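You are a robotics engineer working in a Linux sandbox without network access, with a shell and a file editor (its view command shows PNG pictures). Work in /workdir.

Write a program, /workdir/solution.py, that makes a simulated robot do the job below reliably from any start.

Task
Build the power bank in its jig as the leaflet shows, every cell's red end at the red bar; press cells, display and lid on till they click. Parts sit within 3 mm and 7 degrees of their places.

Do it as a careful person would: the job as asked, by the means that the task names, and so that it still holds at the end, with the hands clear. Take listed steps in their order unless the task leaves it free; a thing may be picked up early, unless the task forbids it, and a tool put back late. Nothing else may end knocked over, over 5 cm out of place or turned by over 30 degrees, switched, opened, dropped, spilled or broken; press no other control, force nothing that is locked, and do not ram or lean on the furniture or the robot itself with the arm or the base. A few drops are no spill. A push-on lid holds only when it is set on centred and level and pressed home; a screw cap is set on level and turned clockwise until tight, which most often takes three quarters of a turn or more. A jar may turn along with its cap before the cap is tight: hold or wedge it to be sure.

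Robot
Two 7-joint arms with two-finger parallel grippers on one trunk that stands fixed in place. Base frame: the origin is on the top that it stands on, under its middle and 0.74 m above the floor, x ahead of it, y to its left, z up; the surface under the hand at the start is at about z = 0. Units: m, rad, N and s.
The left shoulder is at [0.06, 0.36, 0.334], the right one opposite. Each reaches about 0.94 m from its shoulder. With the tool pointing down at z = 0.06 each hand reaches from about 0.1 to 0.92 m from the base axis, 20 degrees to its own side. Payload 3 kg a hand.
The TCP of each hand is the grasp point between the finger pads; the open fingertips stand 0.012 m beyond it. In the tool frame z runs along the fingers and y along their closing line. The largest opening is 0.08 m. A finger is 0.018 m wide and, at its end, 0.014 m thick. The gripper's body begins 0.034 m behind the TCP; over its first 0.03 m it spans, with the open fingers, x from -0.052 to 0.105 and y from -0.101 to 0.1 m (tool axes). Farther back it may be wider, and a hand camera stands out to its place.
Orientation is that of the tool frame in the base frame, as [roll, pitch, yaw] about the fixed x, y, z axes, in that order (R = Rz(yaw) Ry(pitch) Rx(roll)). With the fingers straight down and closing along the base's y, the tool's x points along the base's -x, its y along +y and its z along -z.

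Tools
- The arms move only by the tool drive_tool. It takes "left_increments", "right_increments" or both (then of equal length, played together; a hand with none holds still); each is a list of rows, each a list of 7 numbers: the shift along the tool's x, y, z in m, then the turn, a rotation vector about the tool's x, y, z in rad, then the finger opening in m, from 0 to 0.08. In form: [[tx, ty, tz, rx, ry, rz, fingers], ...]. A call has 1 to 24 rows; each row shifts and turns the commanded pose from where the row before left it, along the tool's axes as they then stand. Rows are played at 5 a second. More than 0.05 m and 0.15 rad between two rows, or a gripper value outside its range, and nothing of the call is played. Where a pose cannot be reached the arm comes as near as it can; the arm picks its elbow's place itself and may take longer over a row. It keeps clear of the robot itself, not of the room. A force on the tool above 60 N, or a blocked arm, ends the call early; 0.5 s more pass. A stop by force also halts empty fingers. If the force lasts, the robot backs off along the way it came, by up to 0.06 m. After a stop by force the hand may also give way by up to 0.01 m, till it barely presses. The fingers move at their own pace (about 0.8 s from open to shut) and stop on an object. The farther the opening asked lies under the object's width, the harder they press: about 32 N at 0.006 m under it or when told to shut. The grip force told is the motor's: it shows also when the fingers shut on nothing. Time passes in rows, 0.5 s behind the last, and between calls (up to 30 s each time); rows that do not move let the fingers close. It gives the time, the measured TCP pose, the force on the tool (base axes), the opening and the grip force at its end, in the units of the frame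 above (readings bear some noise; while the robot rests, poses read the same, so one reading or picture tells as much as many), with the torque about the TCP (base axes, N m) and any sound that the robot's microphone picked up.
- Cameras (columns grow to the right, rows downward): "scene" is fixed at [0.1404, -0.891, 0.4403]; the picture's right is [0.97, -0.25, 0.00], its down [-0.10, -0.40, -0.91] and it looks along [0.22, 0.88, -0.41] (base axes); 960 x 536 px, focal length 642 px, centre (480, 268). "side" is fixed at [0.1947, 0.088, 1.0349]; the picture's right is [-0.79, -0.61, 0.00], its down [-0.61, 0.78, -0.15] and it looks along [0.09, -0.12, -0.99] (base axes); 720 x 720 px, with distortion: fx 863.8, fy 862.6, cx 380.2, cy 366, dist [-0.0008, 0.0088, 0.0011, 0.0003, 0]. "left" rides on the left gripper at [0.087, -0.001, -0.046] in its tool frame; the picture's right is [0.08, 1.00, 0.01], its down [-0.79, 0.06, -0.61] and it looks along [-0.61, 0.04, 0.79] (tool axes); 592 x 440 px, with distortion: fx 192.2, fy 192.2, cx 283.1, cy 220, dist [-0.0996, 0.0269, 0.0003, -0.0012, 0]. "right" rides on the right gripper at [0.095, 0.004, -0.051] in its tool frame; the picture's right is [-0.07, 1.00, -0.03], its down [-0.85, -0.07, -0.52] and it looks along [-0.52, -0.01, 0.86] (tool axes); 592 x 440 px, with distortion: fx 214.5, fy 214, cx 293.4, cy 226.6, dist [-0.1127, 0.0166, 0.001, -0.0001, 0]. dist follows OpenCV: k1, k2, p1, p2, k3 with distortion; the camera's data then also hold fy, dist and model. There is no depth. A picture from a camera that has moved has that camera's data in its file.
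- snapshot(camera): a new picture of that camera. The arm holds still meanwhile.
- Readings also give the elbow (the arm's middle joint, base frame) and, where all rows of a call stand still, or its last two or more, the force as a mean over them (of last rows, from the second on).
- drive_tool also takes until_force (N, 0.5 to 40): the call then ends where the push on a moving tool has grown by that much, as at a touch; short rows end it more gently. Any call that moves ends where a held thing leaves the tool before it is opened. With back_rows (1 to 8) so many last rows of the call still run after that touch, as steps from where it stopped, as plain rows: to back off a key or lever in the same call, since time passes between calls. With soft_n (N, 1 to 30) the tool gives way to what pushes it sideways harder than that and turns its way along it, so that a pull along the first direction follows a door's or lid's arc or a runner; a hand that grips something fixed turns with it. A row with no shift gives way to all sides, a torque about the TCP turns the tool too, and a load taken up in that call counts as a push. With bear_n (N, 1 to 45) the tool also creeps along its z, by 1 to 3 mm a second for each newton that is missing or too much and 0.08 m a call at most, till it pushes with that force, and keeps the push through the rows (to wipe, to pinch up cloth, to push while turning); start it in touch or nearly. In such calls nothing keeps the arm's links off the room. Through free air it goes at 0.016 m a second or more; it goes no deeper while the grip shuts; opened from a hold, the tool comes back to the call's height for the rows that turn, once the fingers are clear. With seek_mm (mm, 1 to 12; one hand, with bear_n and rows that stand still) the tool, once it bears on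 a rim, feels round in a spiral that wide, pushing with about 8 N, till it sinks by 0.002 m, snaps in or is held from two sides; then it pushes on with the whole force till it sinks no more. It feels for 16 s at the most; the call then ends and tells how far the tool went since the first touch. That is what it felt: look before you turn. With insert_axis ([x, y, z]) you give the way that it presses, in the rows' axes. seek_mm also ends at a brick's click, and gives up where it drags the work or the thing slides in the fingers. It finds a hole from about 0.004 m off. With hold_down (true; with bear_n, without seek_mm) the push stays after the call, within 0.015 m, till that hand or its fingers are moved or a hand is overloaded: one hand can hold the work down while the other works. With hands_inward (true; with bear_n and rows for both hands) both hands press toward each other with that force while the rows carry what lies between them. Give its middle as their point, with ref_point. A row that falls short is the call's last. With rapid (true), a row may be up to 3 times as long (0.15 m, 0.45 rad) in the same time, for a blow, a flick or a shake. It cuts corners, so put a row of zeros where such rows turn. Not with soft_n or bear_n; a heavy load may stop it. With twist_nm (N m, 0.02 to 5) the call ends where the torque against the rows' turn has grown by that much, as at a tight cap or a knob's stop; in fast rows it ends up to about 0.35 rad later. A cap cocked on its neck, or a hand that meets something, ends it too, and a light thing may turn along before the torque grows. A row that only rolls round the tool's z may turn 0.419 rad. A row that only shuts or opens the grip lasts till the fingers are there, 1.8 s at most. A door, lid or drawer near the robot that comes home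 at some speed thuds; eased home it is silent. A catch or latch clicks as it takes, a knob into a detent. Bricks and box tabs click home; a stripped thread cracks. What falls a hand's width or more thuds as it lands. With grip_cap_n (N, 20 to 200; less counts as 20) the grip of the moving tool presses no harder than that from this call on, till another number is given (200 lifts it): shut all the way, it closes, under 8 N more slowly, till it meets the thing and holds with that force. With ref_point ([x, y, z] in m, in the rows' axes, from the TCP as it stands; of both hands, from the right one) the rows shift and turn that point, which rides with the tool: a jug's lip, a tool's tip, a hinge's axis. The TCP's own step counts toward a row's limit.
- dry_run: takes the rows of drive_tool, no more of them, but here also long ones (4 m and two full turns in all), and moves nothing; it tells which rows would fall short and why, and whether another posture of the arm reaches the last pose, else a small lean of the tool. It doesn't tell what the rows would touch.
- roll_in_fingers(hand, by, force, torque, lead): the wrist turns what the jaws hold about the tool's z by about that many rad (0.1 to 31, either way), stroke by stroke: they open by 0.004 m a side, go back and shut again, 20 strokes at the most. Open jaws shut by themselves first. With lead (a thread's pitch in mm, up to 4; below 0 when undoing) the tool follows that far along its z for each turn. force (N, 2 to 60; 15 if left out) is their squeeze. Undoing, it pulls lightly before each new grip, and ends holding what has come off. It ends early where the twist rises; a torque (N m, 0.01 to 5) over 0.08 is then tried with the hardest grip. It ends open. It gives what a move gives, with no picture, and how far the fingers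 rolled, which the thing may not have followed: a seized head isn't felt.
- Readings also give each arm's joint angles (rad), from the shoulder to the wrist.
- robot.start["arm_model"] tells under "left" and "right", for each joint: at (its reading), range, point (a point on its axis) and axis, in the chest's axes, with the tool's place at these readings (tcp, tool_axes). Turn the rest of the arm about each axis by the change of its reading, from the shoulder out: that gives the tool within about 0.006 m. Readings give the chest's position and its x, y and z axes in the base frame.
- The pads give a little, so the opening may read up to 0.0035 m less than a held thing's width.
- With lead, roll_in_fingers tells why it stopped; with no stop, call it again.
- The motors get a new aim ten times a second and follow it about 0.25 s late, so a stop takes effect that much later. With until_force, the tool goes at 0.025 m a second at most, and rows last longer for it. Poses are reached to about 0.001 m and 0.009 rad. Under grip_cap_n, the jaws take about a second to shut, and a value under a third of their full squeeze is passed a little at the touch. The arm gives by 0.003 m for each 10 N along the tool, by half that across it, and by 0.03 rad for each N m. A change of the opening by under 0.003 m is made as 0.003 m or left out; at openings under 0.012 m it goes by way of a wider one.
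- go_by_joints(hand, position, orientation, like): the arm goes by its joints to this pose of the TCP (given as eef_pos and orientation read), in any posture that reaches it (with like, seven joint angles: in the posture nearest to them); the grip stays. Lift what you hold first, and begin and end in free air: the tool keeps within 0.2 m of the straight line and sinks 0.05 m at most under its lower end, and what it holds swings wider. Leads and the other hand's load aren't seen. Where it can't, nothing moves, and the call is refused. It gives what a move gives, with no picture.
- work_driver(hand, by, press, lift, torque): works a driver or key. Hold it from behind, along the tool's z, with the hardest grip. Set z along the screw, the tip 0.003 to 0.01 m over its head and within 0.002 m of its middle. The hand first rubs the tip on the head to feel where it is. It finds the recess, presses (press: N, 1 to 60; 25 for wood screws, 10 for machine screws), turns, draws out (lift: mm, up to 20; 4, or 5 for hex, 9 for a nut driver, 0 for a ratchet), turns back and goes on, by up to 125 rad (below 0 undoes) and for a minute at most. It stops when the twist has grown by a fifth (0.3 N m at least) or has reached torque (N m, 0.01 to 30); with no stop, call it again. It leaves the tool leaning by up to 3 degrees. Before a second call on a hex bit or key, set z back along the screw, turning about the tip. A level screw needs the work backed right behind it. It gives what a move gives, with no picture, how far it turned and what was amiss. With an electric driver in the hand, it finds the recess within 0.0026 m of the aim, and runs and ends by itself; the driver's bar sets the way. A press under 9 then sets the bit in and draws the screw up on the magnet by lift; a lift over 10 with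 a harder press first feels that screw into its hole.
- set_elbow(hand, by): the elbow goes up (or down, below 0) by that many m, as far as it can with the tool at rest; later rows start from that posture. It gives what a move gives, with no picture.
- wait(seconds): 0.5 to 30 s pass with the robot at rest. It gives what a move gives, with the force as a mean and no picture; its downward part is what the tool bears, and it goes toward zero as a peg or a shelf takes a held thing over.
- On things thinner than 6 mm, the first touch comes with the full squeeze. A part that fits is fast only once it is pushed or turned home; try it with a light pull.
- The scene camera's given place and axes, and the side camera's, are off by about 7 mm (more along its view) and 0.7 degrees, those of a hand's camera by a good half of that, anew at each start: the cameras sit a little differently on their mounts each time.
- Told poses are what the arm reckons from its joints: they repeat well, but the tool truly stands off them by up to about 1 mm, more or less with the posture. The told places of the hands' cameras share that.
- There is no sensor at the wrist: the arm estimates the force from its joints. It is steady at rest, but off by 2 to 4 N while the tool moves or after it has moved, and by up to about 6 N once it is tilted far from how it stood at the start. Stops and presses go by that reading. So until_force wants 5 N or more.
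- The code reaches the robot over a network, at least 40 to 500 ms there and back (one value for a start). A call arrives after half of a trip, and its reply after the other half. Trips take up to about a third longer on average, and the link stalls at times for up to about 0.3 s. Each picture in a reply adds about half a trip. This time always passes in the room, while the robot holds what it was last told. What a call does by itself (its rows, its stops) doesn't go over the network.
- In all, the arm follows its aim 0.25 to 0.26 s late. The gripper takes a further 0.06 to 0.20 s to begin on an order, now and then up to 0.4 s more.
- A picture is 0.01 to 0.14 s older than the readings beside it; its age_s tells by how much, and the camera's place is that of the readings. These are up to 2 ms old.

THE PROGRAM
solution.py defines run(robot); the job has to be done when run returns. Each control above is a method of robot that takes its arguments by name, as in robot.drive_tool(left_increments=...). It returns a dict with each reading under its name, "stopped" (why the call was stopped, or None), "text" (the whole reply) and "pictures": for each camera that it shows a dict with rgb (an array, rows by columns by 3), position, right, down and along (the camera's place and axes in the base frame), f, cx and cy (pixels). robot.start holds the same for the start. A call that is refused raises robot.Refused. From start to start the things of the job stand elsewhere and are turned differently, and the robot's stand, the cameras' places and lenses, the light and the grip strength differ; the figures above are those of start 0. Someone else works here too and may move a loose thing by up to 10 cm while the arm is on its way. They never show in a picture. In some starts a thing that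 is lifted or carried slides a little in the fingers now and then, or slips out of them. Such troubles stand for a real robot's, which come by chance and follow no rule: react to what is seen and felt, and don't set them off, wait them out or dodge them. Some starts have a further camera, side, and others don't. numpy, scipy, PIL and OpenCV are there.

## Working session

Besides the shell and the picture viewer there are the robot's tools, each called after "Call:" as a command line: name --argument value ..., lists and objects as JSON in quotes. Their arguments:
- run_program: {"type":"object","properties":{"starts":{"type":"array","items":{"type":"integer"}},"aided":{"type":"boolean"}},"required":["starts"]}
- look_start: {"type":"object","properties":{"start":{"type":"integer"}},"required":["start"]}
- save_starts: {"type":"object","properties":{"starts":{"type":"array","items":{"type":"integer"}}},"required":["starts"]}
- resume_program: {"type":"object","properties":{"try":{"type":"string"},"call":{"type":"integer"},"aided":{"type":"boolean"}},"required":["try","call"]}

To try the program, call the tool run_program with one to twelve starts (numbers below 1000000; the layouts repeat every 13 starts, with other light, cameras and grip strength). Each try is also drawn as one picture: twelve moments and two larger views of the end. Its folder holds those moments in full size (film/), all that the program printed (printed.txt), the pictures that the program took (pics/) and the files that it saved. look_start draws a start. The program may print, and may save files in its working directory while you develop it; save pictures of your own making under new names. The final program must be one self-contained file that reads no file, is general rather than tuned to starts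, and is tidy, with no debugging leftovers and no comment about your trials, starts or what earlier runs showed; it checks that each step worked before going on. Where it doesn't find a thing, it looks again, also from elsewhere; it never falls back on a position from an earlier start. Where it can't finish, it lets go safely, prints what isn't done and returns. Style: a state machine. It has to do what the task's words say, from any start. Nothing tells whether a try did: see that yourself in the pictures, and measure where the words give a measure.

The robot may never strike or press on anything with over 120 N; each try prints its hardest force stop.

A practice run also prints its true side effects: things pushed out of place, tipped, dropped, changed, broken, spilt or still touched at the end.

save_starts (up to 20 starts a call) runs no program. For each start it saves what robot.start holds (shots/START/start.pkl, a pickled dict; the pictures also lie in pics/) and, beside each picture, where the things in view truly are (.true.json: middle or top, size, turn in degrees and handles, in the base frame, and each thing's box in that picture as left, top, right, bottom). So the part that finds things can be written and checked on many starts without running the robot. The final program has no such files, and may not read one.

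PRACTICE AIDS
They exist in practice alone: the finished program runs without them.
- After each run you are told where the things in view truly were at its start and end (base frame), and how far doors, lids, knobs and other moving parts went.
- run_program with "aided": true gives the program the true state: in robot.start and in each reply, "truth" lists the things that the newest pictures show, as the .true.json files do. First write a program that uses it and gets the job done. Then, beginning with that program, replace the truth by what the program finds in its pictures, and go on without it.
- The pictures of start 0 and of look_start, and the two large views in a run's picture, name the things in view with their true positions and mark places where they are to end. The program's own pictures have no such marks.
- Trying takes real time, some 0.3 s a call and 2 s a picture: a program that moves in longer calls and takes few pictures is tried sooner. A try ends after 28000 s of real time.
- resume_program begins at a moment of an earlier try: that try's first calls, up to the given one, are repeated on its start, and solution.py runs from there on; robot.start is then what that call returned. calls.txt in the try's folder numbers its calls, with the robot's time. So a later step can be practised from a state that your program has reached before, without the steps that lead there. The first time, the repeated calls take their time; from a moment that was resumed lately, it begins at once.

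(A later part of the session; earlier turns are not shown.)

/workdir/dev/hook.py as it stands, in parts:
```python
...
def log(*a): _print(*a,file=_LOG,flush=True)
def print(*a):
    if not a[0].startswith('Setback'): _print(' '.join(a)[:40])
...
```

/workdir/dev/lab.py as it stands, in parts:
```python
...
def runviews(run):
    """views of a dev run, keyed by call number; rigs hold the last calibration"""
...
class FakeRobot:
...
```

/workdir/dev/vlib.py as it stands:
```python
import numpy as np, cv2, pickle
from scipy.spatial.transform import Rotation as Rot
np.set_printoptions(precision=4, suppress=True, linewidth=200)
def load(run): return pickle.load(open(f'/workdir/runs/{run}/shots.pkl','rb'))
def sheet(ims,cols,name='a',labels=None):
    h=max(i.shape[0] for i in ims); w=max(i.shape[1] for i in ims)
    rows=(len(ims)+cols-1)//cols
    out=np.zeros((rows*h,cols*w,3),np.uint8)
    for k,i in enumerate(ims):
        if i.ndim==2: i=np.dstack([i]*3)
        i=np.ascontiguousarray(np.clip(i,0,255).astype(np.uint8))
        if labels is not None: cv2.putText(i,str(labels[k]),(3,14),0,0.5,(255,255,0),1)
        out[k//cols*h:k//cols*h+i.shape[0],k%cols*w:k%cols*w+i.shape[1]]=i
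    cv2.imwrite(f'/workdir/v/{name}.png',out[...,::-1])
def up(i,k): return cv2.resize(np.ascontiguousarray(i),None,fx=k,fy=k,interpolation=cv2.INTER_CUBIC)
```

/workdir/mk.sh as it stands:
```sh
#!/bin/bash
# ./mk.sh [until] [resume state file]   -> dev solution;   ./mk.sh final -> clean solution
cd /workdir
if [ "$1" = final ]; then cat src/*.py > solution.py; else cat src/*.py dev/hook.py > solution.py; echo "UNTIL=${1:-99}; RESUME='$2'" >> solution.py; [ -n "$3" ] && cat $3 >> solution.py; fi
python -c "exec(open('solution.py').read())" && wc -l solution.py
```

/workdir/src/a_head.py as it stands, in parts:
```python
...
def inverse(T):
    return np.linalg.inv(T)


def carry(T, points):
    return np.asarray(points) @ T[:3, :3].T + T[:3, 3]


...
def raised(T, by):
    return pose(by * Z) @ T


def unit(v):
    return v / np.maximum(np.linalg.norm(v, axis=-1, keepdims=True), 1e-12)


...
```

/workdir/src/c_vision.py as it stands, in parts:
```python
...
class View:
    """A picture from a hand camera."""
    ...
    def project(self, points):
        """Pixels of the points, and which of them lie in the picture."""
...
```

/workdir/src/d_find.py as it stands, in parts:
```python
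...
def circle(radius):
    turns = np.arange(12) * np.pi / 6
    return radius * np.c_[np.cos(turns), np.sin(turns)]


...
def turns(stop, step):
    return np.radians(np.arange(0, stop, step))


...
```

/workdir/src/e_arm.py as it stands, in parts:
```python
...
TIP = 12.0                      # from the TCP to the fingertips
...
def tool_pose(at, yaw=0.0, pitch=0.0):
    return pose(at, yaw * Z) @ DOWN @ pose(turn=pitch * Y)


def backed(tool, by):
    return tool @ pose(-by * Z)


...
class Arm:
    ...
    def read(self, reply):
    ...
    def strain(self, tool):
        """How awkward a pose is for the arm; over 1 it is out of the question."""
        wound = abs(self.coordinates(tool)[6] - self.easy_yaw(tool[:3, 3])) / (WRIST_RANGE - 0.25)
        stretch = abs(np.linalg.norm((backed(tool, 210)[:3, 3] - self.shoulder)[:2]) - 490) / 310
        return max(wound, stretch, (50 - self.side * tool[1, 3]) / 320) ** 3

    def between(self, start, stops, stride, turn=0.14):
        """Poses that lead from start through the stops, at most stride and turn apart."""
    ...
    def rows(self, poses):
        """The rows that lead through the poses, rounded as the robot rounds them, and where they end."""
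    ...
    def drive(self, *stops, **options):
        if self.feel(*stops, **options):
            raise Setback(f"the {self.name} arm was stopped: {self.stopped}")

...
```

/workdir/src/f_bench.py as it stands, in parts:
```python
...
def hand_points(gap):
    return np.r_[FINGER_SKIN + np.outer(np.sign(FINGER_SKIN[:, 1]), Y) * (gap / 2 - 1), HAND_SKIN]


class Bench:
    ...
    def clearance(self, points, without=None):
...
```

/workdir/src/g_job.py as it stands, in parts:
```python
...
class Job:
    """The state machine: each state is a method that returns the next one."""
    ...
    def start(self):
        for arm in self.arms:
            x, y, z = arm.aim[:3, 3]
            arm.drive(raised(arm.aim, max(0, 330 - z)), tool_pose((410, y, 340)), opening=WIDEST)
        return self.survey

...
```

View /workdir/v/a.png

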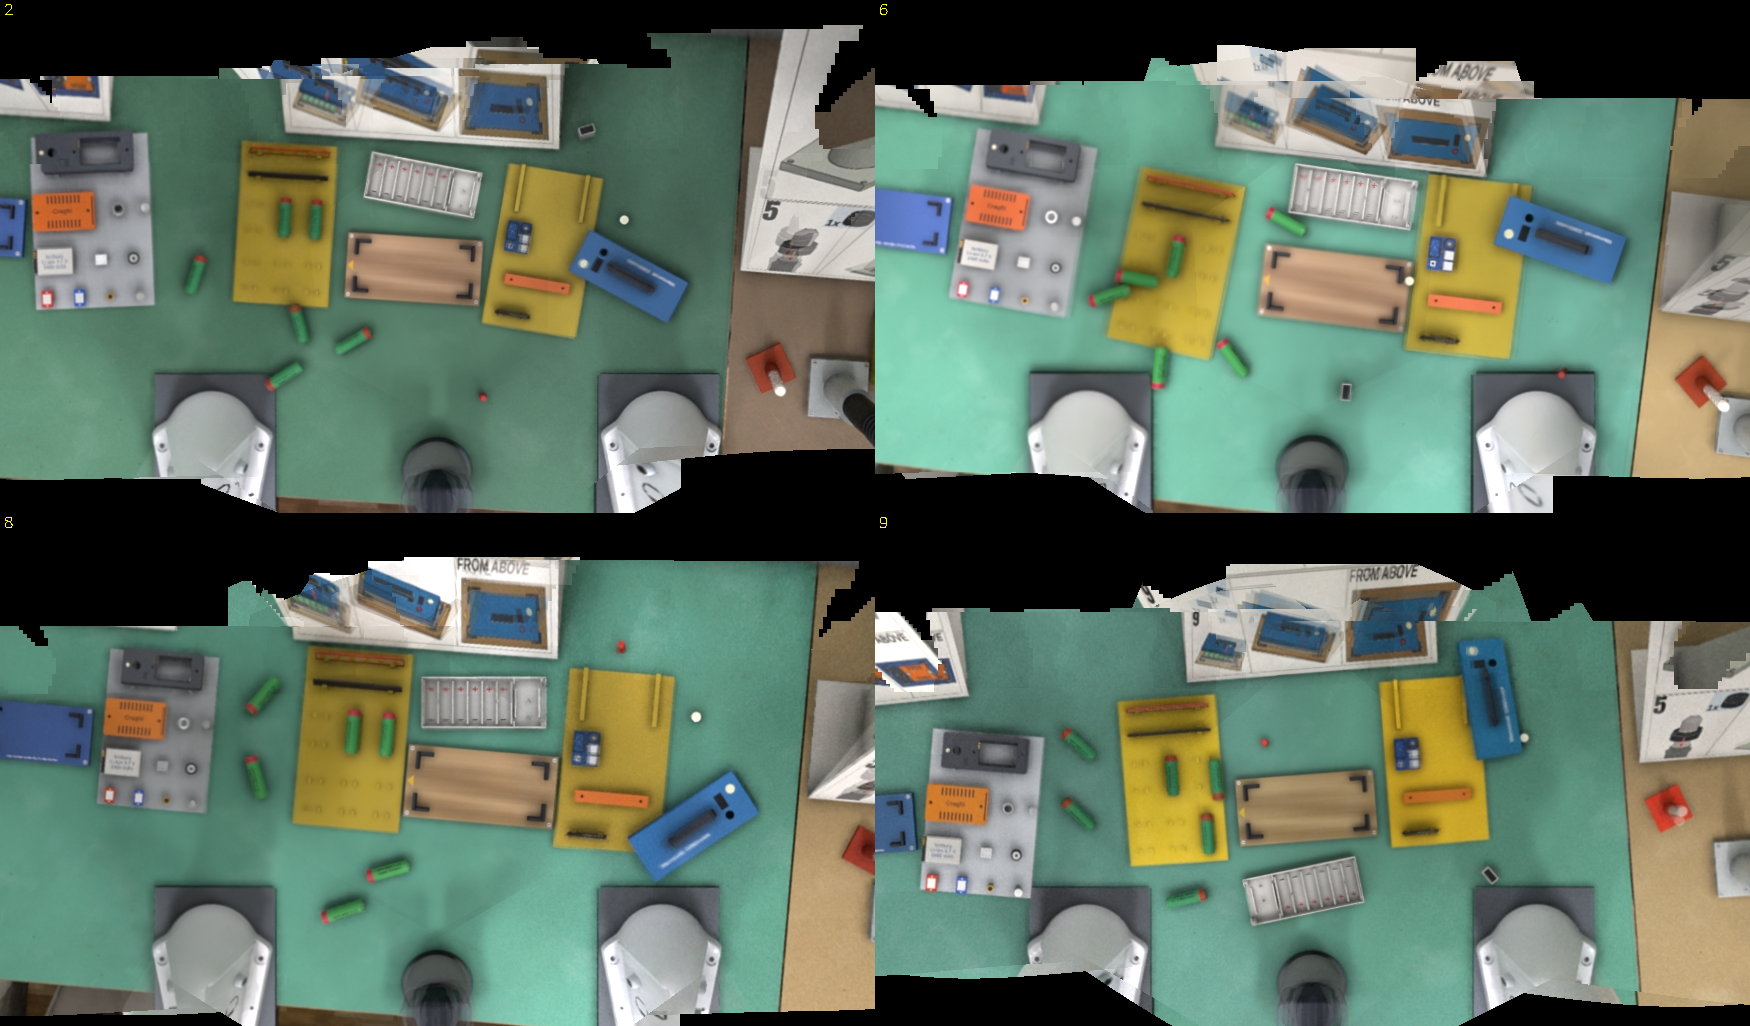

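```bash
cd /workdir/runs && for d in 011* 012* 013*; do echo "## $d $(grep -c '  grasp' $d/log.txt) grasps; $(tail -1 $d/log.txt | cut -c1-150)"; grep -B3 'left the tool' $d/log.txt | grep -v '!!' | cut -c1-130; grep 'TRUTH' $d/log.txt | head -8; done; grep -n -A3 -B3 '^ *139' 013_start11/calls.txt | cut -c1-220
```

```text
## 011_start4 11 grasps; END left 6 calls 471 t 647 {'drive_tool': 482, 'dry_run': 29, 'snapshot': 80}
## 012_start0 2 grasps; END left 15 calls 232 t 346 {'drive_tool': 152, 'dry_run': 50, 'snapshot': 65, 'bad': 12}
## 012_start4 3 grasps; END left 14 calls 299 t 420 {'drive_tool': 208, 'dry_run': 36, 'snapshot': 68, 'bad': 1}
    [206] feel [-0.39  0.23 -0.2 ] z 18.72 F [-1.2 -0.5  1. ] gap 13.90
  grasp gap-width -1.43 hold [ -0.17  -0.06 -24.66   0.02   0.21  -0.03]
  bring hold change [ 0.58  0.03 -0.    0.06 -0.01 -0.07]
    [215] stopped in row 4 (left hand): the held thing left the tool; the commanded pose is now the measured one
## 012_start5 1 grasps; END left 15 calls 157 t 239 {'drive_tool': 99, 'dry_run': 24, 'snapshot': 37}
## 013_start0 7 grasps; END left 11 calls 405 t 1004 {'drive_tool': 652, 'dry_run': 61, 'snapshot': 143, 'bad': 2}
    [302] TRUTH off [ 0.61  0.59 -1.37] tilt 0
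## 013_start11 17 grasps; END left 0 calls 784 t 1046 {'drive_tool': 675, 'dry_run': 55, 'snapshot': 152, 'bad': 19}
    [132] feel [-0.07  0.29  0.21] z 12.63 F [-0.3  2.2  2.6] gap 28.50
  grasp gap-width -1.29 hold [ -0.12  12.75 -18.67  -0.09   0.    89.94]
  bring hold change [ 0.    0.02 -0.    0.   -0.   -0.  ]
    [139] stopped in row 4 (left hand): the held thing left the tool; the commanded pose is now the measured one
--
  approach left grip 65 at 0 cost 1.1 drop 6.6 [449. 360.  16.] [-0.   -0.   -2.81] [ 0.    0.   -1.55]
    [533] feel [-0.07 -0.15 -0.3 ] z 15.72 F [0.  0.8 0.8] gap 72.20
  grasp gap-width -0.96 hold [  0.12   0.39 -13.35   0.    -0.11  -0.23]
    [538] stopped in row 4 (left hand): the held thing left the tool; the commanded pose is now the measured one
    [616] TRUTH off [ 0.5   0.13 -1.34] tilt 1
    [618] TRUTH off [ 0.37  0.31 -1.44] tilt 1
## 013_start12 6 grasps; END left 11 calls 442 t 897 {'drive_tool': 605, 'dry_run': 44, 'snapshot': 102, 'bad': 27}
## 013_start4 4 grasps; END left 13 calls 313 t 604 {'drive_tool': 333, 'dry_run': 31, 'snapshot': 91}
    [146] TRUTH off [-0.1   0.32 -1.75] tilt 0
    [148] TRUTH off [-0.36  0.38 -1.68] tilt 0
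    [206] TRUTH off [-0.27  0.56 -0.73] tilt 2
    [211] TRUTH off [-0.83 -0.09 -1.3 ] tilt 2
    [213] TRUTH off [-1.12  0.19 -1.42] tilt 2
    [254] TRUTH off [-0.2  -0.22  2.96] tilt 5
    [258] TRUTH off [-0.89  0.36  3.47] tilt 5
    [260] TRUTH off [-0.15 -0.52  3.26] tilt 5
## 013_start5 4 grasps; END left 13 calls 303 t 523 {'drive_tool': 273, 'dry_run': 29, 'snapshot': 87}
    [234] TRUTH off [-0.1  -0.18  1.5 ] tilt 2
    [238] TRUTH off [-1.39  0.47  1.11] tilt 2
    [240] TRUTH off [-1.36 -0.06  1.58] tilt 2
    [247] TRUTH off [-1.26 -0.29  1.49] tilt 1
    [251] TRUTH off [-1.49 -0.09  1.34] tilt 1
    [253] TRUTH off [-1.3 -0.2  1.3] tilt 1
    [255] TRUTH off [-1.58 -0.49  1.63] tilt 0
    [260] TRUTH off [-1.68  0.53  0.76] tilt 0
## 013_start8 12 grasps; END left 4 calls 658 t 951 {'drive_tool': 630, 'dry_run': 50, 'snapshot': 119, 'bad': 18}
    [170] TRUTH off [-0.39  2.12 -0.59] tilt 24
    [175] TRUTH off [-0.08  1.71 -0.35] tilt 24
    [177] TRUTH off [-0.69  2.4  -1.91] tilt 27
    [179] TRUTH off [-0.25  2.17 -0.89] tilt 27
    [184] TRUTH off [-0.23  2.21 -1.07] tilt 25
    [187] TRUTH off [ 0.    2.05 -0.33] tilt 25
    [189] TRUTH off [-0.7   2.01 -0.37] tilt 26
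    [191] TRUTH off [-0.44  2.28 -0.81] tilt 25
136-136 176.0 s dry_run
137-137 178.2 s drive_tool
138-138 178.2 s snapshot
139:139 179.7 s drive_tool
140-140 181.1 s drive_tool
141-141 182.5 s drive_tool
142-142 182.6 s dry_run
```

```bash
cd /workdir/dev && cat > t9.py <<'E'
exec(open('lab.py').read())
V,rigs=runviews('013_start11')
print(np.array(rigs['left'].model['range']).T)
for h in rigs:
    S=[s for s in V.S.values() if s['hand']==h]
    for s in S[:24:2]+S[24::5]: print(h[0],s['n'],s['state'],s['q'],np.round(1000*np.array(s['pic']['position'])))
E
python t9.py; cd ../runs; cat 013*/log.txt | grep ' dry ' | sed 's/.*(row [0-9]*: //; s/; short by.*//' | sort | uniq -c | sort -rn
```

```text
[[-2.86 -1.73 -2.86  0.1  -2.86 -0.58 -3.65]
 [ 2.86  1.73  2.86  3.04  2.86  3.12  2.08]]
r 7 survey [ 0.02 -0.02 -0.05  2.5  -0.02  1.11 -0.02] [ 370. -371.  259.]
r 13 survey [0.35 0.22 0.27 2.19 0.22 1.12 0.49] [370. -50. 260.]
r 19 survey [ 0.47 -0.12  0.41  2.62  0.2   1.17  0.14] [ 199. -130.  259.]
r 25 survey [-0.02 -0.14 -0.05  2.67 -0.04  1.19 -0.03] [ 300. -380.  260.]
r 29 survey [0.2  0.13 0.52 2.44 0.55 0.85 0.8 ] [309.   7. 240.]
r 33 survey [ 0.37 -0.1   0.65  2.69  0.11  0.53  0.42] [203. -52. 208.]
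r 37 survey [ 0.55  0.37  0.56  2.09 -0.39  1.25 -0.15] [303.  -3. 239.]
r 41 survey [ 0.33 -0.02  0.56  2.61  0.02  0.54 -1.63] [401. -76. 208.]
r 106 survey [-1.09 -0.4   2.22  2.65  0.94  0.39  0.23] [207. -42. 112.]
r 112 survey [-1.37 -0.4   2.52  2.49  0.63  0.39 -1.01] [290. -51. 114.]
r 118 survey [-1.44 -0.27  2.5   2.7   0.62  0.27 -2.69] [380. -45. 114.]
r 220 approach [-1.8  -0.49  2.52  2.33 -0.03  0.67 -0.83] [ 441. -156.  138.]
r 228 grasp [-1.89 -0.39  2.69  2.7   1.1   0.19 -1.86] [ 361. -258.   71.]
r 240 insert [-1.29 -0.45  2.44  2.67  1.13  0.31 -1.49] [ 283. -157.   79.]
r 259 approach [-1.1  -0.33  2.3   2.91  1.55  0.24 -1.92] [ 242. -260.   86.]
r 277 check [-1.31 -0.69  2.02  2.45  1.02  1.09 -0.15] [ 296. -108.  139.]
r 438 approach [-0.94 -0.55  2.21  2.41  1.27  0.89  0.51] [116.  93. 140.]
r 458 insert [-1.24 -0.59  2.38  2.45  1.71  0.5  -3.54] [394.   1.  76.]
r 607 approach [-1.69 -0.31  2.5   2.84  1.1   0.32 -1.87] [ 309. -292.   75.]
r 625 check [-0.95 -0.72  2.22  2.2   0.55  0.96 -0.73] [224.  15. 139.]
r 643 grasp [-2.07 -0.47  2.45  2.77  1.55  0.29 -2.15] [ 316. -425.   63.]
r 669 check [-0.93 -0.64  2.21  2.33  0.5   0.88 -0.73] [228. -24. 139.]
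r 724 bring [ 2.01  0.38 -0.85  2.69  0.97  0.34 -0.81] [ 234. -123.  105.]
r 741 approach [ 1.85  0.57 -1.01  2.56  0.38  0.6  -1.11] [ 384. -202.  138.]
r 760 insert [ 0.4   0.34  0.55  2.72  0.17 -0.07 -0.86] [292. -95.  86.]
l 46 survey [ 0.17 -0.02 -0.2   2.49 -0.02  1.12 -0.02] [369. 370. 260.]
l 52 survey [0.48 0.23 0.13 2.17 0.25 1.13 0.46] [370.  50. 260.]
l 58 survey [ 0.59 -0.1   0.28  2.62  0.18  1.17  0.15] [200. 130. 260.]
l 64 survey [ 0.1  -0.13 -0.17  2.66 -0.06  1.19 -0.02] [300. 380. 260.]
l 68 survey [0.4  0.08 0.39 2.5  0.64 0.81 0.8 ] [271. -17. 236.]
l 72 survey [ 0.53 -0.1   0.52  2.79  0.12  0.44  0.44] [179.  76. 186.]
l 76 survey [ 0.63  0.27  0.42  2.22 -0.34  1.17 -0.22] [311.  44. 237.]
l 80 survey [ 0.37  0.08  0.44  2.57 -0.07  0.49 -1.63] [434.  87. 187.]
l 86 survey [ 0.88  0.33  0.14  2.49 -0.14  0.33  1.18] [205. -49. 112.]
l 92 survey [ 0.42  0.24  0.44  2.7  -0.4   0.26 -0.3 ] [286. 125. 113.]
l 98 survey [ 0.28  0.43  0.67  2.46 -0.67  0.42 -1.59] [384. -37. 113.]
l 127 approach [-1.1  -0.65  2.35  2.48  0.7   0.09 -2.52] [392. -54. 139.]
l 134 grasp [-1.68 -0.6   2.59  2.37  0.9   0.39 -3.09] [487.  25.  62.]
l 155 approach [-2.23 -0.41  2.63  2.77 -0.06 -0.35 -2.61] [534. 223. 138.]
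l 173 insert [-1.44 -0.45  2.42  2.62  1.73  0.41 -2.16] [318. 186.  54.]
l 191 approach [-1.98 -0.41  2.55  2.63  0.97  0.28 -1.9 ] [418. 308.  82.]
l 208 check [-1.12 -0.62  2.23  2.29  0.75  1.02 -0.23] [205.  16. 139.]
l 298 grasp [-1.26 -0.41  2.43  2.83  1.61  0.27 -1.94] [253. 253.  70.]
l 326 check [-1.18 -0.83  2.15  2.16  0.59  0.95 -0.99] [361.  48. 139.]
l 344 bring [-1.15 -0.36  2.27  2.7   0.95  0.34 -1.31] [284. 152. 107.]
l 369 approach [-0.9  -0.5   1.96  2.77  0.5   0.59 -1.  ] [286. 217. 138.]
l 386 insert [-1.19 -0.45  2.34  2.62  1.02  0.37 -1.32] [284. 129.  94.]
l 486 approach [-0.74  0.35  0.97  2.69 -0.25  0.65  0.58] [297. 222. 138.]
l 505 insert [ 0.25  0.47  0.59  2.52 -0.87  0.34  0.09] [287.  86.  83.]
l 530 approach [-1.2   0.64  0.95  2.58 -1.32  0.53 -1.9 ] [534. 390.  80.]
l 552 search [-0.67  0.49  0.94  2.26 -0.38  1.03  0.44] [427. 232. 194.]
l 571 bring [ 0.23  0.42  0.68  2.5  -0.74  0.4   0.01] [288.  64. 108.]
l 676 approach [ 0.17  0.39  0.85  2.58 -0.14  0.65  0.67] [142.  45. 139.]
l 693 insert [ 0.79  0.47  0.28  2.48  0.48 -0.01 -0.99] [305.  32.  61.]
     29 joint 4 at its end (1 is at the shoulder)
     18 the arm would meet the robot's body
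      7 the arm would meet the other arm
      4 joint 1, 2 at its end (1 is at the shoulder)
      3 joint 2, 4 at its end (1 is at the shoulder)
      3 joint 1 at its end (1 is at the shoulder)
      1 joint 3, 7 at its end (1 is at the shoulder)
      1 joint 3 at its end (1 is at the shoulder)
```

```bash
cd /workdir && cat > dev/p1.py <<'E'
def run(robot):
    global _LOG
    _LOG=open('log.txt','w')
    job=Job(robot); job.start(); R,L=job.arms
    out=[]
    for arm,other in((R,L),(L,R)):
        other.drive(tool_pose((370,460*other.side,380),-other.side*np.pi/2))
        arm.drive(tool_pose((340,200*arm.side,200),0))
        for name,at in(('button',(159,-400,4)),('display',(131,-55,2)),('near',(78,-160,6))):
            if arm is L and name!='display': continue
            for pitch in(0,-.25,-.5,-.75,-1,.25):
                row=''
                for yaw in turns(360,30):
                    T=backed(tool_pose(at,yaw,pitch),TIP)
                    poses=arm.between(arm.aim,[raised(T,60),T],900,2.0); r=robot.dry_run(**arm.rows(poses[:24])[0])
                    bad=[v for k,v in r.items() if 'fall short' in k]; out.append((arm.name,name,pitch,yaw,bad))
                    t=str(bad); row+=' '+('ok ' if not bad else ('B' if 'body' in t else 'O' if 'other arm' in t else 'J')+('p' if 'another posture' in t else '-')+' ')+('s' if arm.strain(T)>1 else ' ')+('c' if job.bench.clearance(carry(T,hand_points(20)))<0.8 else ' ')
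                log(arm.name[0],name,f'{pitch:5.2f}',row)
    pickle.dump(out,open('dry.pkl','wb'))
    a=L; a.drive(tool_pose((370,300,330),0)); log(a.joints)
    for like in([-2.5,0.1,2.6,2.4,0,.8,0],[0,0,0,2.4,0,.8,0]):
        try:
            r=robot.go_by_joints(hand='left',position=(a.told[:3,3]/1000).tolist(),orientation=Rotation.from_matrix(a.told[:3,:3]).as_euler('xyz').tolist(),like=like); a.read(r); log(r['text'][:900])
        except robot.Refused as e: log('refused',e)
E
./mk.sh 99 "" dev/p1.py
```

```text
1859 solution.py
```

Call:
run_program --starts '[6]' --aided true

```text
start 6: the program crashed; ended at 2 s after 1 calls; force stops 0; side effects: none; picture: runs/014_start6/film.png
truly, at the start (base frame, m): power bank shell middle [0.446, -0.065, 0.002], turned -98.0 degrees; red contact bar middle [0.462, 0.194, 0.003], turned -102.0 degrees; black contact bar middle [0.421, 0.203, 0.003], turned -102.0 degrees; power bank board middle [0.354, -0.207, 0.007], turned -97.0 degrees; port plate middle [0.217, -0.204, 0.005], turned -7.0 degrees; cell strap middle [0.273, -0.245, 0.003], turned -97.0 degrees; lamp reflector middle [0.31, -0.155, 0.004], turned 81.0 degrees; power button middle [0.158, -0.399, -0.003], turned -121.0 degrees; round cell middle [0.313, 0.281, 0.004], turned 170.0 degrees; round cell middle [0.349, 0.218, 0.004], turned -102.0 degrees; round cell middle [0.406, 0.041, 0.0], turned 153.0 degrees; round cell middle [0.287, 0.324, 0.003], turned 20.0 degrees; round cell middle [0.172, 0.245, 0.002], turned 84.0 degrees; round cell middle [0.186, 0.128, 0.0], turned 127.0 degrees; charge display middle [0.13, -0.055, -0.005], turned 85.0 degrees; power bank lid middle [0.374, -0.397, 0.011], turned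 71.0 degrees
truly, at the end (base frame, m): power bank shell middle [0.446, -0.065, 0.002], turned -98.0 degrees; red contact bar middle [0.462, 0.194, 0.003], turned -102.0 degrees; black contact bar middle [0.421, 0.203, 0.003], turned -102.0 degrees; power bank board middle [0.354, -0.207, 0.007], turned -97.0 degrees; port plate middle [0.217, -0.204, 0.005], turned -7.0 degrees; cell strap middle [0.273, -0.245, 0.003], turned -97.0 degrees; lamp reflector middle [0.31, -0.155, 0.004], turned 81.0 degrees; power button middle [0.158, -0.399, -0.003], turned -121.0 degrees; round cell middle [0.313, 0.281, 0.004], turned 170.0 degrees; round cell middle [0.349, 0.218, 0.004], turned -102.0 degrees; round cell middle [0.406, 0.041, 0.0], turned 153.0 degrees; round cell middle [0.287, 0.324, 0.003], turned 20.0 degrees; round cell middle [0.172, 0.245, 0.002], turned 84.0 degrees; round cell middle [0.186, 0.128, 0.0], turned 127.0 degrees; charge display middle [0.13, -0.055, -0.005], turned 85.0 degrees; power bank lid middle [0.374, -0.397, 0.011], turned 71.0 degrees
Traceback (most recent call last):
  File "solution.py", line 1839, in run
    job=Job(robot); job.start(); R,L=job.arms
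                    ~~~~~~~~~^^
  File "solution.py", line 1531, in start
    arm.drive(raised(arm.aim, max(0, 330 - z)), tool_pose((410, y, 340)), opening=WIDEST)
    ~~~~~~~~~^^^^^^^^^^^^^^^^^^^^^^^^^^^^^^^^^^^^^^^^^^^^^^^^^^^^^^^^^^^^^^^^^^^^^^^^^^^^
  File "solution.py", line 1104, in drive
    if self.feel(*stops, **options):
       ~~~~~~~~~^^^^^^^^^^^^^^^^^^^
  File "solution.py", line 1762, in g
    def g(self,*a,**k): return after(f,self,*a,**k)
                               ~~~~~^^^^^^^^^^^^^^^
  File "solution.py", line 1780, in _feel
    if 'until_force' in k or 'bear_n' in k or (_STATE=='press' and k.get('stride',9)<2):
                                               ^^^^^^
NameError: name '_STATE' is not defined
```

```bash
cd /workdir && echo "_STATE='x'" >> dev/p1.py && ./mk.sh 99 "" dev/p1.py
```

```text
1860 solution.py
```

Call:
run_program --starts '[6]' --aided true

```text
start 6: the program ran to its end; ended at 112 s after 297 calls; force stops 0; side effects: none; picture: runs/015_start6/film.png
truly, at the start (base frame, m): power bank shell middle [0.446, -0.065, 0.002], turned -98.0 degrees; red contact bar middle [0.462, 0.194, 0.003], turned -102.0 degrees; black contact bar middle [0.421, 0.203, 0.003], turned -102.0 degrees; power bank board middle [0.354, -0.207, 0.007], turned -97.0 degrees; port plate middle [0.217, -0.204, 0.005], turned -7.0 degrees; cell strap middle [0.273, -0.245, 0.003], turned -97.0 degrees; lamp reflector middle [0.31, -0.155, 0.004], turned 81.0 degrees; power button middle [0.158, -0.399, -0.003], turned -121.0 degrees; round cell middle [0.313, 0.281, 0.004], turned 170.0 degrees; round cell middle [0.349, 0.218, 0.004], turned -102.0 degrees; round cell middle [0.406, 0.041, 0.0], turned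 153.0 degrees; round cell middle [0.287, 0.324, 0.003], turned 20.0 degrees; round cell middle [0.172, 0.245, 0.002], turned 84.0 degrees; round cell middle [0.186, 0.128, 0.0], turned 127.0 degrees; charge display middle [0.13, -0.055, -0.005], turned 85.0 degrees; power bank lid middle [0.374, -0.397, 0.011], turned 71.0 degrees
truly, at the end (base frame, m): power bank shell middle [0.446, -0.065, 0.002], turned -98.0 degrees; red contact bar middle [0.462, 0.194, 0.003], turned -102.0 degrees; black contact bar middle [0.421, 0.203, 0.003], turned -102.0 degrees; power bank board middle [0.354, -0.207, 0.007], turned -97.0 degrees; port plate middle [0.217, -0.204, 0.005], turned -7.0 degrees; cell strap middle [0.273, -0.245, 0.003], turned -97.0 degrees; lamp reflector middle [0.31, -0.155, 0.004], turned 81.0 degrees; power button middle [0.158, -0.399, -0.003], turned -121.0 degrees; round cell middle [0.313, 0.281, 0.004], turned 170.0 degrees; round cell middle [0.349, 0.218, 0.004], turned -102.0 degrees; round cell middle [0.406, 0.041, 0.0], turned 153.0 degrees; round cell middle [0.287, 0.324, 0.003], turned 20.0 degrees; round cell middle [0.172, 0.245, 0.002], turned 84.0 degrees; round cell middle [0.186, 0.128, 0.0], turned 127.0 degrees; charge display middle [0.13, -0.055, -0.005], turned 85.0 degrees; power bank lid middle [0.374, -0.397, 0.011], turned 71.0 degrees
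```

```bash
cd /workdir && cat runs/015_start6/log.txt | grep -v '^right_\|^chest'
```

```text
r button  0.00  J- sc J- sc J- sc J- sc J- sc J- sc J- sc J- sc J- sc J- sc J- sc J- sc
r button -0.25  J- sc J- sc J- sc J- sc J- sc B- sc B- sc J- sc J- sc J- sc J- sc J- sc
r button -0.50  J- sc J- sc J- sc B- sc B-  c B-  c B- sc B- sc J- sc J- sc J- sc J- sc
r button -0.75  J- sc J- sc J- sc J-  c Bp  c Bp  c Jp sc B- sc J-  c J- sc J- sc J- sc
r button -1.00  J- sc J- sc J-  c J-  c Bp  c Bp  c Bp sc B- sc B-  c J- sc J- sc J- sc
r button  0.25  B- sc J- sc J- sc J- sc J- sc J- sc J- sc J- sc J- sc J- sc J- sc J- sc
r display  0.00  ok  c ok  c ok  c ok  c ok  c ok  c ok  c ok  c ok  c ok  c Jp sc B- sc
r display -0.25  B-  c Bp  c B-  c ok  c ok    ok    ok  c ok  c ok  c B-  c ok sc B- sc
r display -0.50  B-  c J-  c J-  c Jp  c ok  c ok  c ok  c ok  c ok  c B-  c B- sc B- sc
r display -0.75  J-  c J-  c J- sc Jp sc ok  c ok  c ok  c ok  c ok  c B-  c B- sc B- sc
r display -1.00  J-  c J-  c J- sc J- sc ok  c ok  c ok  c ok  c ok  c B-  c B- sc B- sc
r display  0.25  ok  c ok  c ok  c B-  c ok  c ok  c ok  c ok  c B-  c Jp  c Jp sc ok sc
r near  0.00  J-    Jp    Jp    J-    Jp    Jp    J-    Jp    Jp    Jp    Jp sc Jp s 
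r near -0.25  J-    J- s  J- sc J- sc Jp sc J-    J-    Jp    Jp    J-  c Jp sc Jp s 
r near -0.50  J-  c J- sc J- sc J- sc J- sc J-  c Jp  c ok  c ok  c ok  c B- sc Jp sc
r near -0.75  J-  c J- sc J- sc J- sc J- sc J-  c ok  c ok  c ok  c ok  c B- sc Jp sc
r near -1.00  Jp  c J- sc J- sc J- sc J- sc J-  c ok  c ok  c B-  c B-  c B- sc J- sc
r near  0.25  J-    Jp    Jp    Jp  c Jp  c Jp    J-    J- s  Jp sc Jp sc Jp sc J- s 
l display  0.00  ok  c ok sc ok sc ok  c ok  c ok  c ok  c ok  c ok  c ok  c ok  c B-  c
l display -0.25  B-  c Bp sc B- sc ok  c ok    ok    ok  c ok  c ok  c B-  c ok  c B-  c
l display -0.50  B-  c B- sc B- sc ok  c ok  c ok  c ok  c ok  c ok  c B-  c Jp  c B-  c
l display -0.75  B-  c B- sc B- sc ok  c ok  c ok  c ok  c ok  c ok  c B-  c B-  c B-  c
l display -1.00  B-  c B- sc B- sc B-  c ok  c ok  c ok  c ok  c ok  c J-  c B-  c B-  c
l display  0.25  ok  c ok sc ok sc B-  c ok  c ok  c ok  c ok  c B-  c ok  c ok  c ok  c
[ 0.24 -0.75 -0.05  2.75 -0.04  1.14  0.22]
clock: 104.9
left_eef_pos: [0.3718, 0.3, 0.3303]
left_orientation: [-3.136, 0.0, 3.138]
left_wrist_force: [0.9, -1.9, 0.1]
left_wrist_torque: [0.33, 0.12, 0.05]
left_finger_gap: 0.0799
left_gripper_force: 0.0
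left_joint angles: [-2.395, 0.848, 2.639, 2.73, -0.391, 1.218, 0.536]
left_elbow: [-0.052, 0.518, 0.5971]
clock: 111.5
left_eef_pos: [0.3717, 0.3002, 0.3306]
left_orientation: [-3.133, -0.002, 3.137]
left_wrist_force: [0.9, 0.2, 1.3]
left_wrist_torque: [0.01, 0.22, 0.03]
left_finger_gap: 0.0799
left_gripper_force: 0.0
left_joint angles: [0.175, -0.747, 0.01, 2.745, 0.017, 1.143, 0.171]
left_elbow: [-0.0919, 0.3858, 0.622]
```

```bash
cd /workdir && cat > dev/p1.py <<'E'
def run(robot):
    global _LOG
    _LOG=open('log.txt','w')
    job=Job(robot); job.start(); R,L=job.arms; job.bench.level=-9
    out=[]
    for arm,other in((R,L),(L,R)):
        other.drive(tool_pose((370,460*other.side,380),-other.side*np.pi/2))
        if other is R: other.drive(tool_pose((300,-700,480),0),tool_pose((60,-800,480),-0.8))
        arm.drive(tool_pose((340,200*arm.side,200),0))
        for name,at in(('button',(158,-399,-2)),('display',(130,-55,-3)),('near',(78,-160,6))):
            if arm is L and name=='near': continue
            for pitch in(0,.25,.4,.55,.7,.85,1,1.15):
                if pitch<.3 and (name!='button' or arm is R): continue
                row=''
                for yaw in turns(210,15)-np.radians(105):
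                    T=backed(tool_pose(at,yaw,pitch),TIP)
                    poses=arm.between(arm.aim,[raised(backed(T,100),50),backed(T,60),T],900,2.0); r=robot.dry_run(**arm.rows(poses[:24])[0])
                    bad=[v for k,v in r.items() if 'fall short' in k]; out.append((arm.name,name,pitch,yaw,bad))
                    t=str(bad); row+=' '+('ok' if not bad else ('B' if 'body' in t else 'O' if 'other arm' in t else 'J')+('p' if 'another posture' in t else '-'))+('s' if arm.strain(T)>1 else ' ')+('c' if job.bench.clearance(carry(T,hand_points(20)))<0.8 else ' ')
                log(arm.name[0],f'{name:8s}{pitch:5.2f}',row)
    pickle.dump(out,open('dry.pkl','wb'))
_STATE='x'
E
./mk.sh 99 "" dev/p1.py
```

```text
1857 solution.py
```

Call:
run_program --starts '[6]' --aided true

```text
start 6: the program ran to its end; ended at 148 s after 455 calls; force stops 0; side effects: none; picture: runs/016_start6/film.png
truly, at the start (base frame, m): power bank shell middle [0.446, -0.065, 0.002], turned -98.0 degrees; red contact bar middle [0.462, 0.194, 0.003], turned -102.0 degrees; black contact bar middle [0.421, 0.203, 0.003], turned -102.0 degrees; power bank board middle [0.354, -0.207, 0.007], turned -97.0 degrees; port plate middle [0.217, -0.204, 0.005], turned -7.0 degrees; cell strap middle [0.273, -0.245, 0.003], turned -97.0 degrees; lamp reflector middle [0.31, -0.155, 0.004], turned 81.0 degrees; power button middle [0.158, -0.399, -0.003], turned -121.0 degrees; round cell middle [0.313, 0.281, 0.004], turned 170.0 degrees; round cell middle [0.349, 0.218, 0.004], turned -102.0 degrees; round cell middle [0.406, 0.041, 0.0], turned 153.0 degrees; round cell middle [0.287, 0.324, 0.003], turned 20.0 degrees; round cell middle [0.172,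 0.245, 0.002], turned 84.0 degrees; round cell middle [0.186, 0.128, 0.0], turned 127.0 degrees; charge display middle [0.13, -0.055, -0.005], turned 85.0 degrees; power bank lid middle [0.374, -0.397, 0.011], turned 71.0 degrees
truly, at the end (base frame, m): power bank shell middle [0.446, -0.065, 0.002], turned -98.0 degrees; red contact bar middle [0.462, 0.194, 0.003], turned -102.0 degrees; black contact bar middle [0.421, 0.203, 0.003], turned -102.0 degrees; power bank board middle [0.354, -0.207, 0.007], turned -97.0 degrees; port plate middle [0.217, -0.204, 0.005], turned -7.0 degrees; cell strap middle [0.273, -0.245, 0.003], turned -97.0 degrees; lamp reflector middle [0.31, -0.155, 0.004], turned 81.0 degrees; power button middle [0.158, -0.399, -0.003], turned -121.0 degrees; round cell middle [0.313, 0.281, 0.004], turned 170.0 degrees; round cell middle [0.349, 0.218, 0.004], turned -102.0 degrees; round cell middle [0.406, 0.041, 0.0], turned 153.0 degrees; round cell middle [0.287, 0.324, 0.003], turned 20.0 degrees; round cell middle [0.172, 0.245, 0.002], turned 84.0 degrees; round cell middle [0.186, 0.128, 0.0], turned 127.0 degrees; charge display middle [0.13, -0.055, -0.005], turned 85.0 degrees; power bank lid middle [0.374, -0.397, 0.011], turned 71.0 degrees
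```

```bash
cd /workdir && cat runs/016_start6/log.txt; python -c "
import pickle
for o in pickle.load(open('runs/016_start6/dry.pkl','rb')):
    if o[1]=='button' and o[2] in(.55,.85,1.15) and round(o[3]*57.3) in(-30,30): print(o[0],o[2],round(o[3]*57.3),o[4])"
```

```text
r button   0.40  J-sc B-sc B-sc B- c B- c B- c B- c B- c B- c B-sc B-sc J-sc J-sc J-sc
r button   0.55  B-sc B- c B- c B- c B- c B- c B- c B- c B- c B- c B- c J-sc J-sc J-sc
r button   0.70  B- c B- c B- c B- c B- c B- c B- c B- c B- c B- c B- c B- c J-sc J-sc
r button   0.85  B- c B- c B- c B- c B- c B- c B- c B- c B- c B- c B- c B- c B- c J-sc
r button   1.00  B- c B- c B- c ok c ok c ok c ok c ok c ok c B- c B- c B- c B- c B-sc
r button   1.15  J- c B- c Bp c ok c ok c ok c ok c ok c ok c ok c B- c B- c B- c B- c
r display  0.40  J- c Jp c Jpsc Jpsc oksc oksc ok c ok c ok   ok c ok c B- c B- c B- c
r display  0.55  Jp c Jp   Jpsc Jpsc oksc oksc ok c ok c ok   ok   ok c ok c B- c B- c
r display  0.70  J-sc Jpsc Jpsc Jpsc oksc oksc ok c ok c ok c ok c ok c ok c B- c B- c
r display  0.85  J-sc J-sc Jpsc Jpsc oksc oksc ok c ok c ok c ok c ok c ok c B- c B- c
r display  1.00  J-sc J-sc Jpsc Jpsc oksc oksc ok c ok c ok c ok c ok c ok c B- c B- c
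r display  1.15  J-sc J-sc Jpsc Bpsc oksc oksc ok c ok c ok c ok c ok c ok c B- c B- c
r near     0.40  J-sc J-sc J-sc J-sc J-s  J-s  J-   J-   ok   ok   ok   ok c ok c ok c
r near     0.55  J-sc J-sc J-sc J-sc J-sc J-s  J-   ok   ok   ok c ok c ok c ok c ok c
r near     0.70  J-sc J-sc J-sc J-sc J-sc J-s  B-   ok   ok   ok c ok   ok c ok c Bp c
r near     0.85  J-sc J-sc J-sc B-sc B-sc B-s  B-   ok   ok   ok c ok c ok c Bp c Bp c
r near     1.00  J-sc J-sc J-sc B-sc B-sc B-sc B- c ok c ok c ok c ok c B- c B- c Bp c
r near     1.15  J-sc J-sc B-sc J-sc B-sc B-sc B- c ok c ok c ok c ok c B- c B- c B- c
l button   0.00  O-sc O-sc O-sc O-sc O-sc O-sc O-sc O-sc O-sc O-sc O-sc O-sc O-sc O-sc
l button   0.25  O-sc O-sc O-sc O-sc O-sc O-sc O-sc O-sc O-sc O-sc O-sc O-sc O-sc O-sc
l button   0.40  O-sc O-sc O-sc O-sc O-sc O-sc O-sc O-sc O-sc O-sc O-sc O-sc O-sc O-sc
l button   0.55  O-sc O-sc O-sc O-sc J-sc J-sc J-sc B-sc B-sc O-sc O-sc B-sc O-sc O-sc
l button   0.70  O-sc O-sc O-sc J-sc J-sc J-sc J-sc J-sc B-sc B-sc B-sc B-sc B-sc B-sc
l button   0.85  O-sc O-sc O-sc J-sc J-sc J-sc J-sc J-sc B-sc B-sc B-sc B-sc B-sc B-sc
l button   1.00  O-sc O-sc O-sc J-sc J-sc J-sc J-sc J-sc B-sc B-sc B-sc B-sc B-sc J-sc
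l button   1.15  O-sc O-sc O-sc J-sc J-sc J-sc J-sc J-sc oksc oksc B-sc B-sc J-sc J-sc
l display  0.40  O- c Op c ok c ok c ok c ok c ok c ok c ok   oksc oksc B-sc J-sc B- c
l display  0.55  Op c Op   Op c ok c ok c ok c ok c ok c ok   oks  oksc Jpsc J-sc J- c
l display  0.70  Op c Op c Op c ok c ok c ok c ok c ok c ok c oksc oksc Jpsc J-sc J- c
l display  0.85  O- c O- c Op c ok c ok c ok c ok c ok c ok c oksc oksc Jpsc J-sc J- c
l display  1.00  O- c O- c Op c ok c ok c ok c ok c ok c ok c oksc oksc Bpsc J-sc J- c
l display  1.15  O- c O- c Op c ok c ok c ok c ok c ok c ok c oksc oksc Jpsc J-sc J- c
right 0.55 -30 ["row 1, 2, 3 (row 1: the arm would meet the robot's body; short by 0.097 m and 0.262 rad; no clear posture reaches the last pose from here; it does with the tool turned by [0.262, 0.454, 0.0] rad about the base axes)"]
right 0.55 30 ["row 1, 2, 3 (row 1: the arm would meet the robot's body; short by 0.029 m and 0.105 rad; no clear posture reaches the last pose from here)"]
right 0.85 -30 ["row 3 (row 3: the arm would meet the robot's body; short by 0.015 m and 0.0 rad; no clear posture reaches the last pose from here; it does with the tool turned by [-0.017, 0.227, 0.14] rad about the base axes)"]
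right 0.85 30 ["row 3 (row 3: the arm would meet the robot's body; short by 0.054 m and 0.0 rad; no clear posture reaches the last pose from here; it does with the tool turned by [-0.262, 0.454, 0.0] rad about the base axes)"]
right 1.15 -30 []
right 1.15 30 []
left 0.55 -30 ['row 1, 2, 3 (row 1: the arm is stretched; short by 0.073 m and 0.087 rad; no clear posture reaches the last pose from here)']
left 0.55 30 ['row 1, 2, 3 (row 1: the arm would meet the other arm; short by 0.023 m and 0.035 rad; no clear posture reaches the last pose from here)']
left 0.85 -30 ['row 1, 2, 3 (row 1: the arm is stretched; short by 0.128 m and 0.192 rad; no clear posture reaches the last pose from here)']
left 0.85 30 ["row 3 (row 3: the arm would meet the robot's body; short by 0.055 m and 0.0 rad; no clear posture reaches the last pose from here)"]
left 1.15 -30 ['row 1, 2, 3 (row 1: the arm is stretched; short by 0.174 m and 0.314 rad; no clear posture reaches the last pose from here)']
left 1.15 30 []
```

```bash
cd /workdir/dev && cat > t9.py <<'E'
exec(open('lab.py').read())
ims=[]
for k in range(20):
    s=pickle.load(open(f'../shots/{k}/start.pkl','rb'))
    for cam in('scene','side'):
        if cam not in s['pictures']: continue
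        p=s['pictures'][cam]
        for h in('left','right'):
            a=Arm(FakeRobot(k),h); v=View(p,a.rig,a.joints,80); T=a.told
            d=unit(carry(inverse(T),v.eye)); c,ok=v.project(carry(T,(20,0,-60)))
            dist=np.linalg.norm(v.eye-T[:3,3])
            if ok and abs(d[1])>0.9 and c[1]>60:
                r=v.focus[0]*115/dist; n=460; kk=n/(2*r)
                im=cv2.warpAffine(v.raw,np.array([[kk,0,n/2-kk*c[0]],[0,kk,n/2-kk*c[1]]]),(n,n),flags=cv2.INTER_CUBIC)
                for q in((0,0,12),(-52,0,-34),(-52,0,-64),(105,0,-34),(105,0,-64)):
                    cv2.circle(im,tuple(np.round((v.project(carry(T,q))[0]-c)*kk+n/2).astype(int)),3,(255,0,0),-1)
                ims.append((r,im,f'{k}{cam}{h}'))
ims.sort(key=lambda e:-e[0]); sheet([e[1] for e in ims[:6]],3,labels=[e[2] for e in ims[:6]])
E
python t9.py
```

```text
(no output)
```

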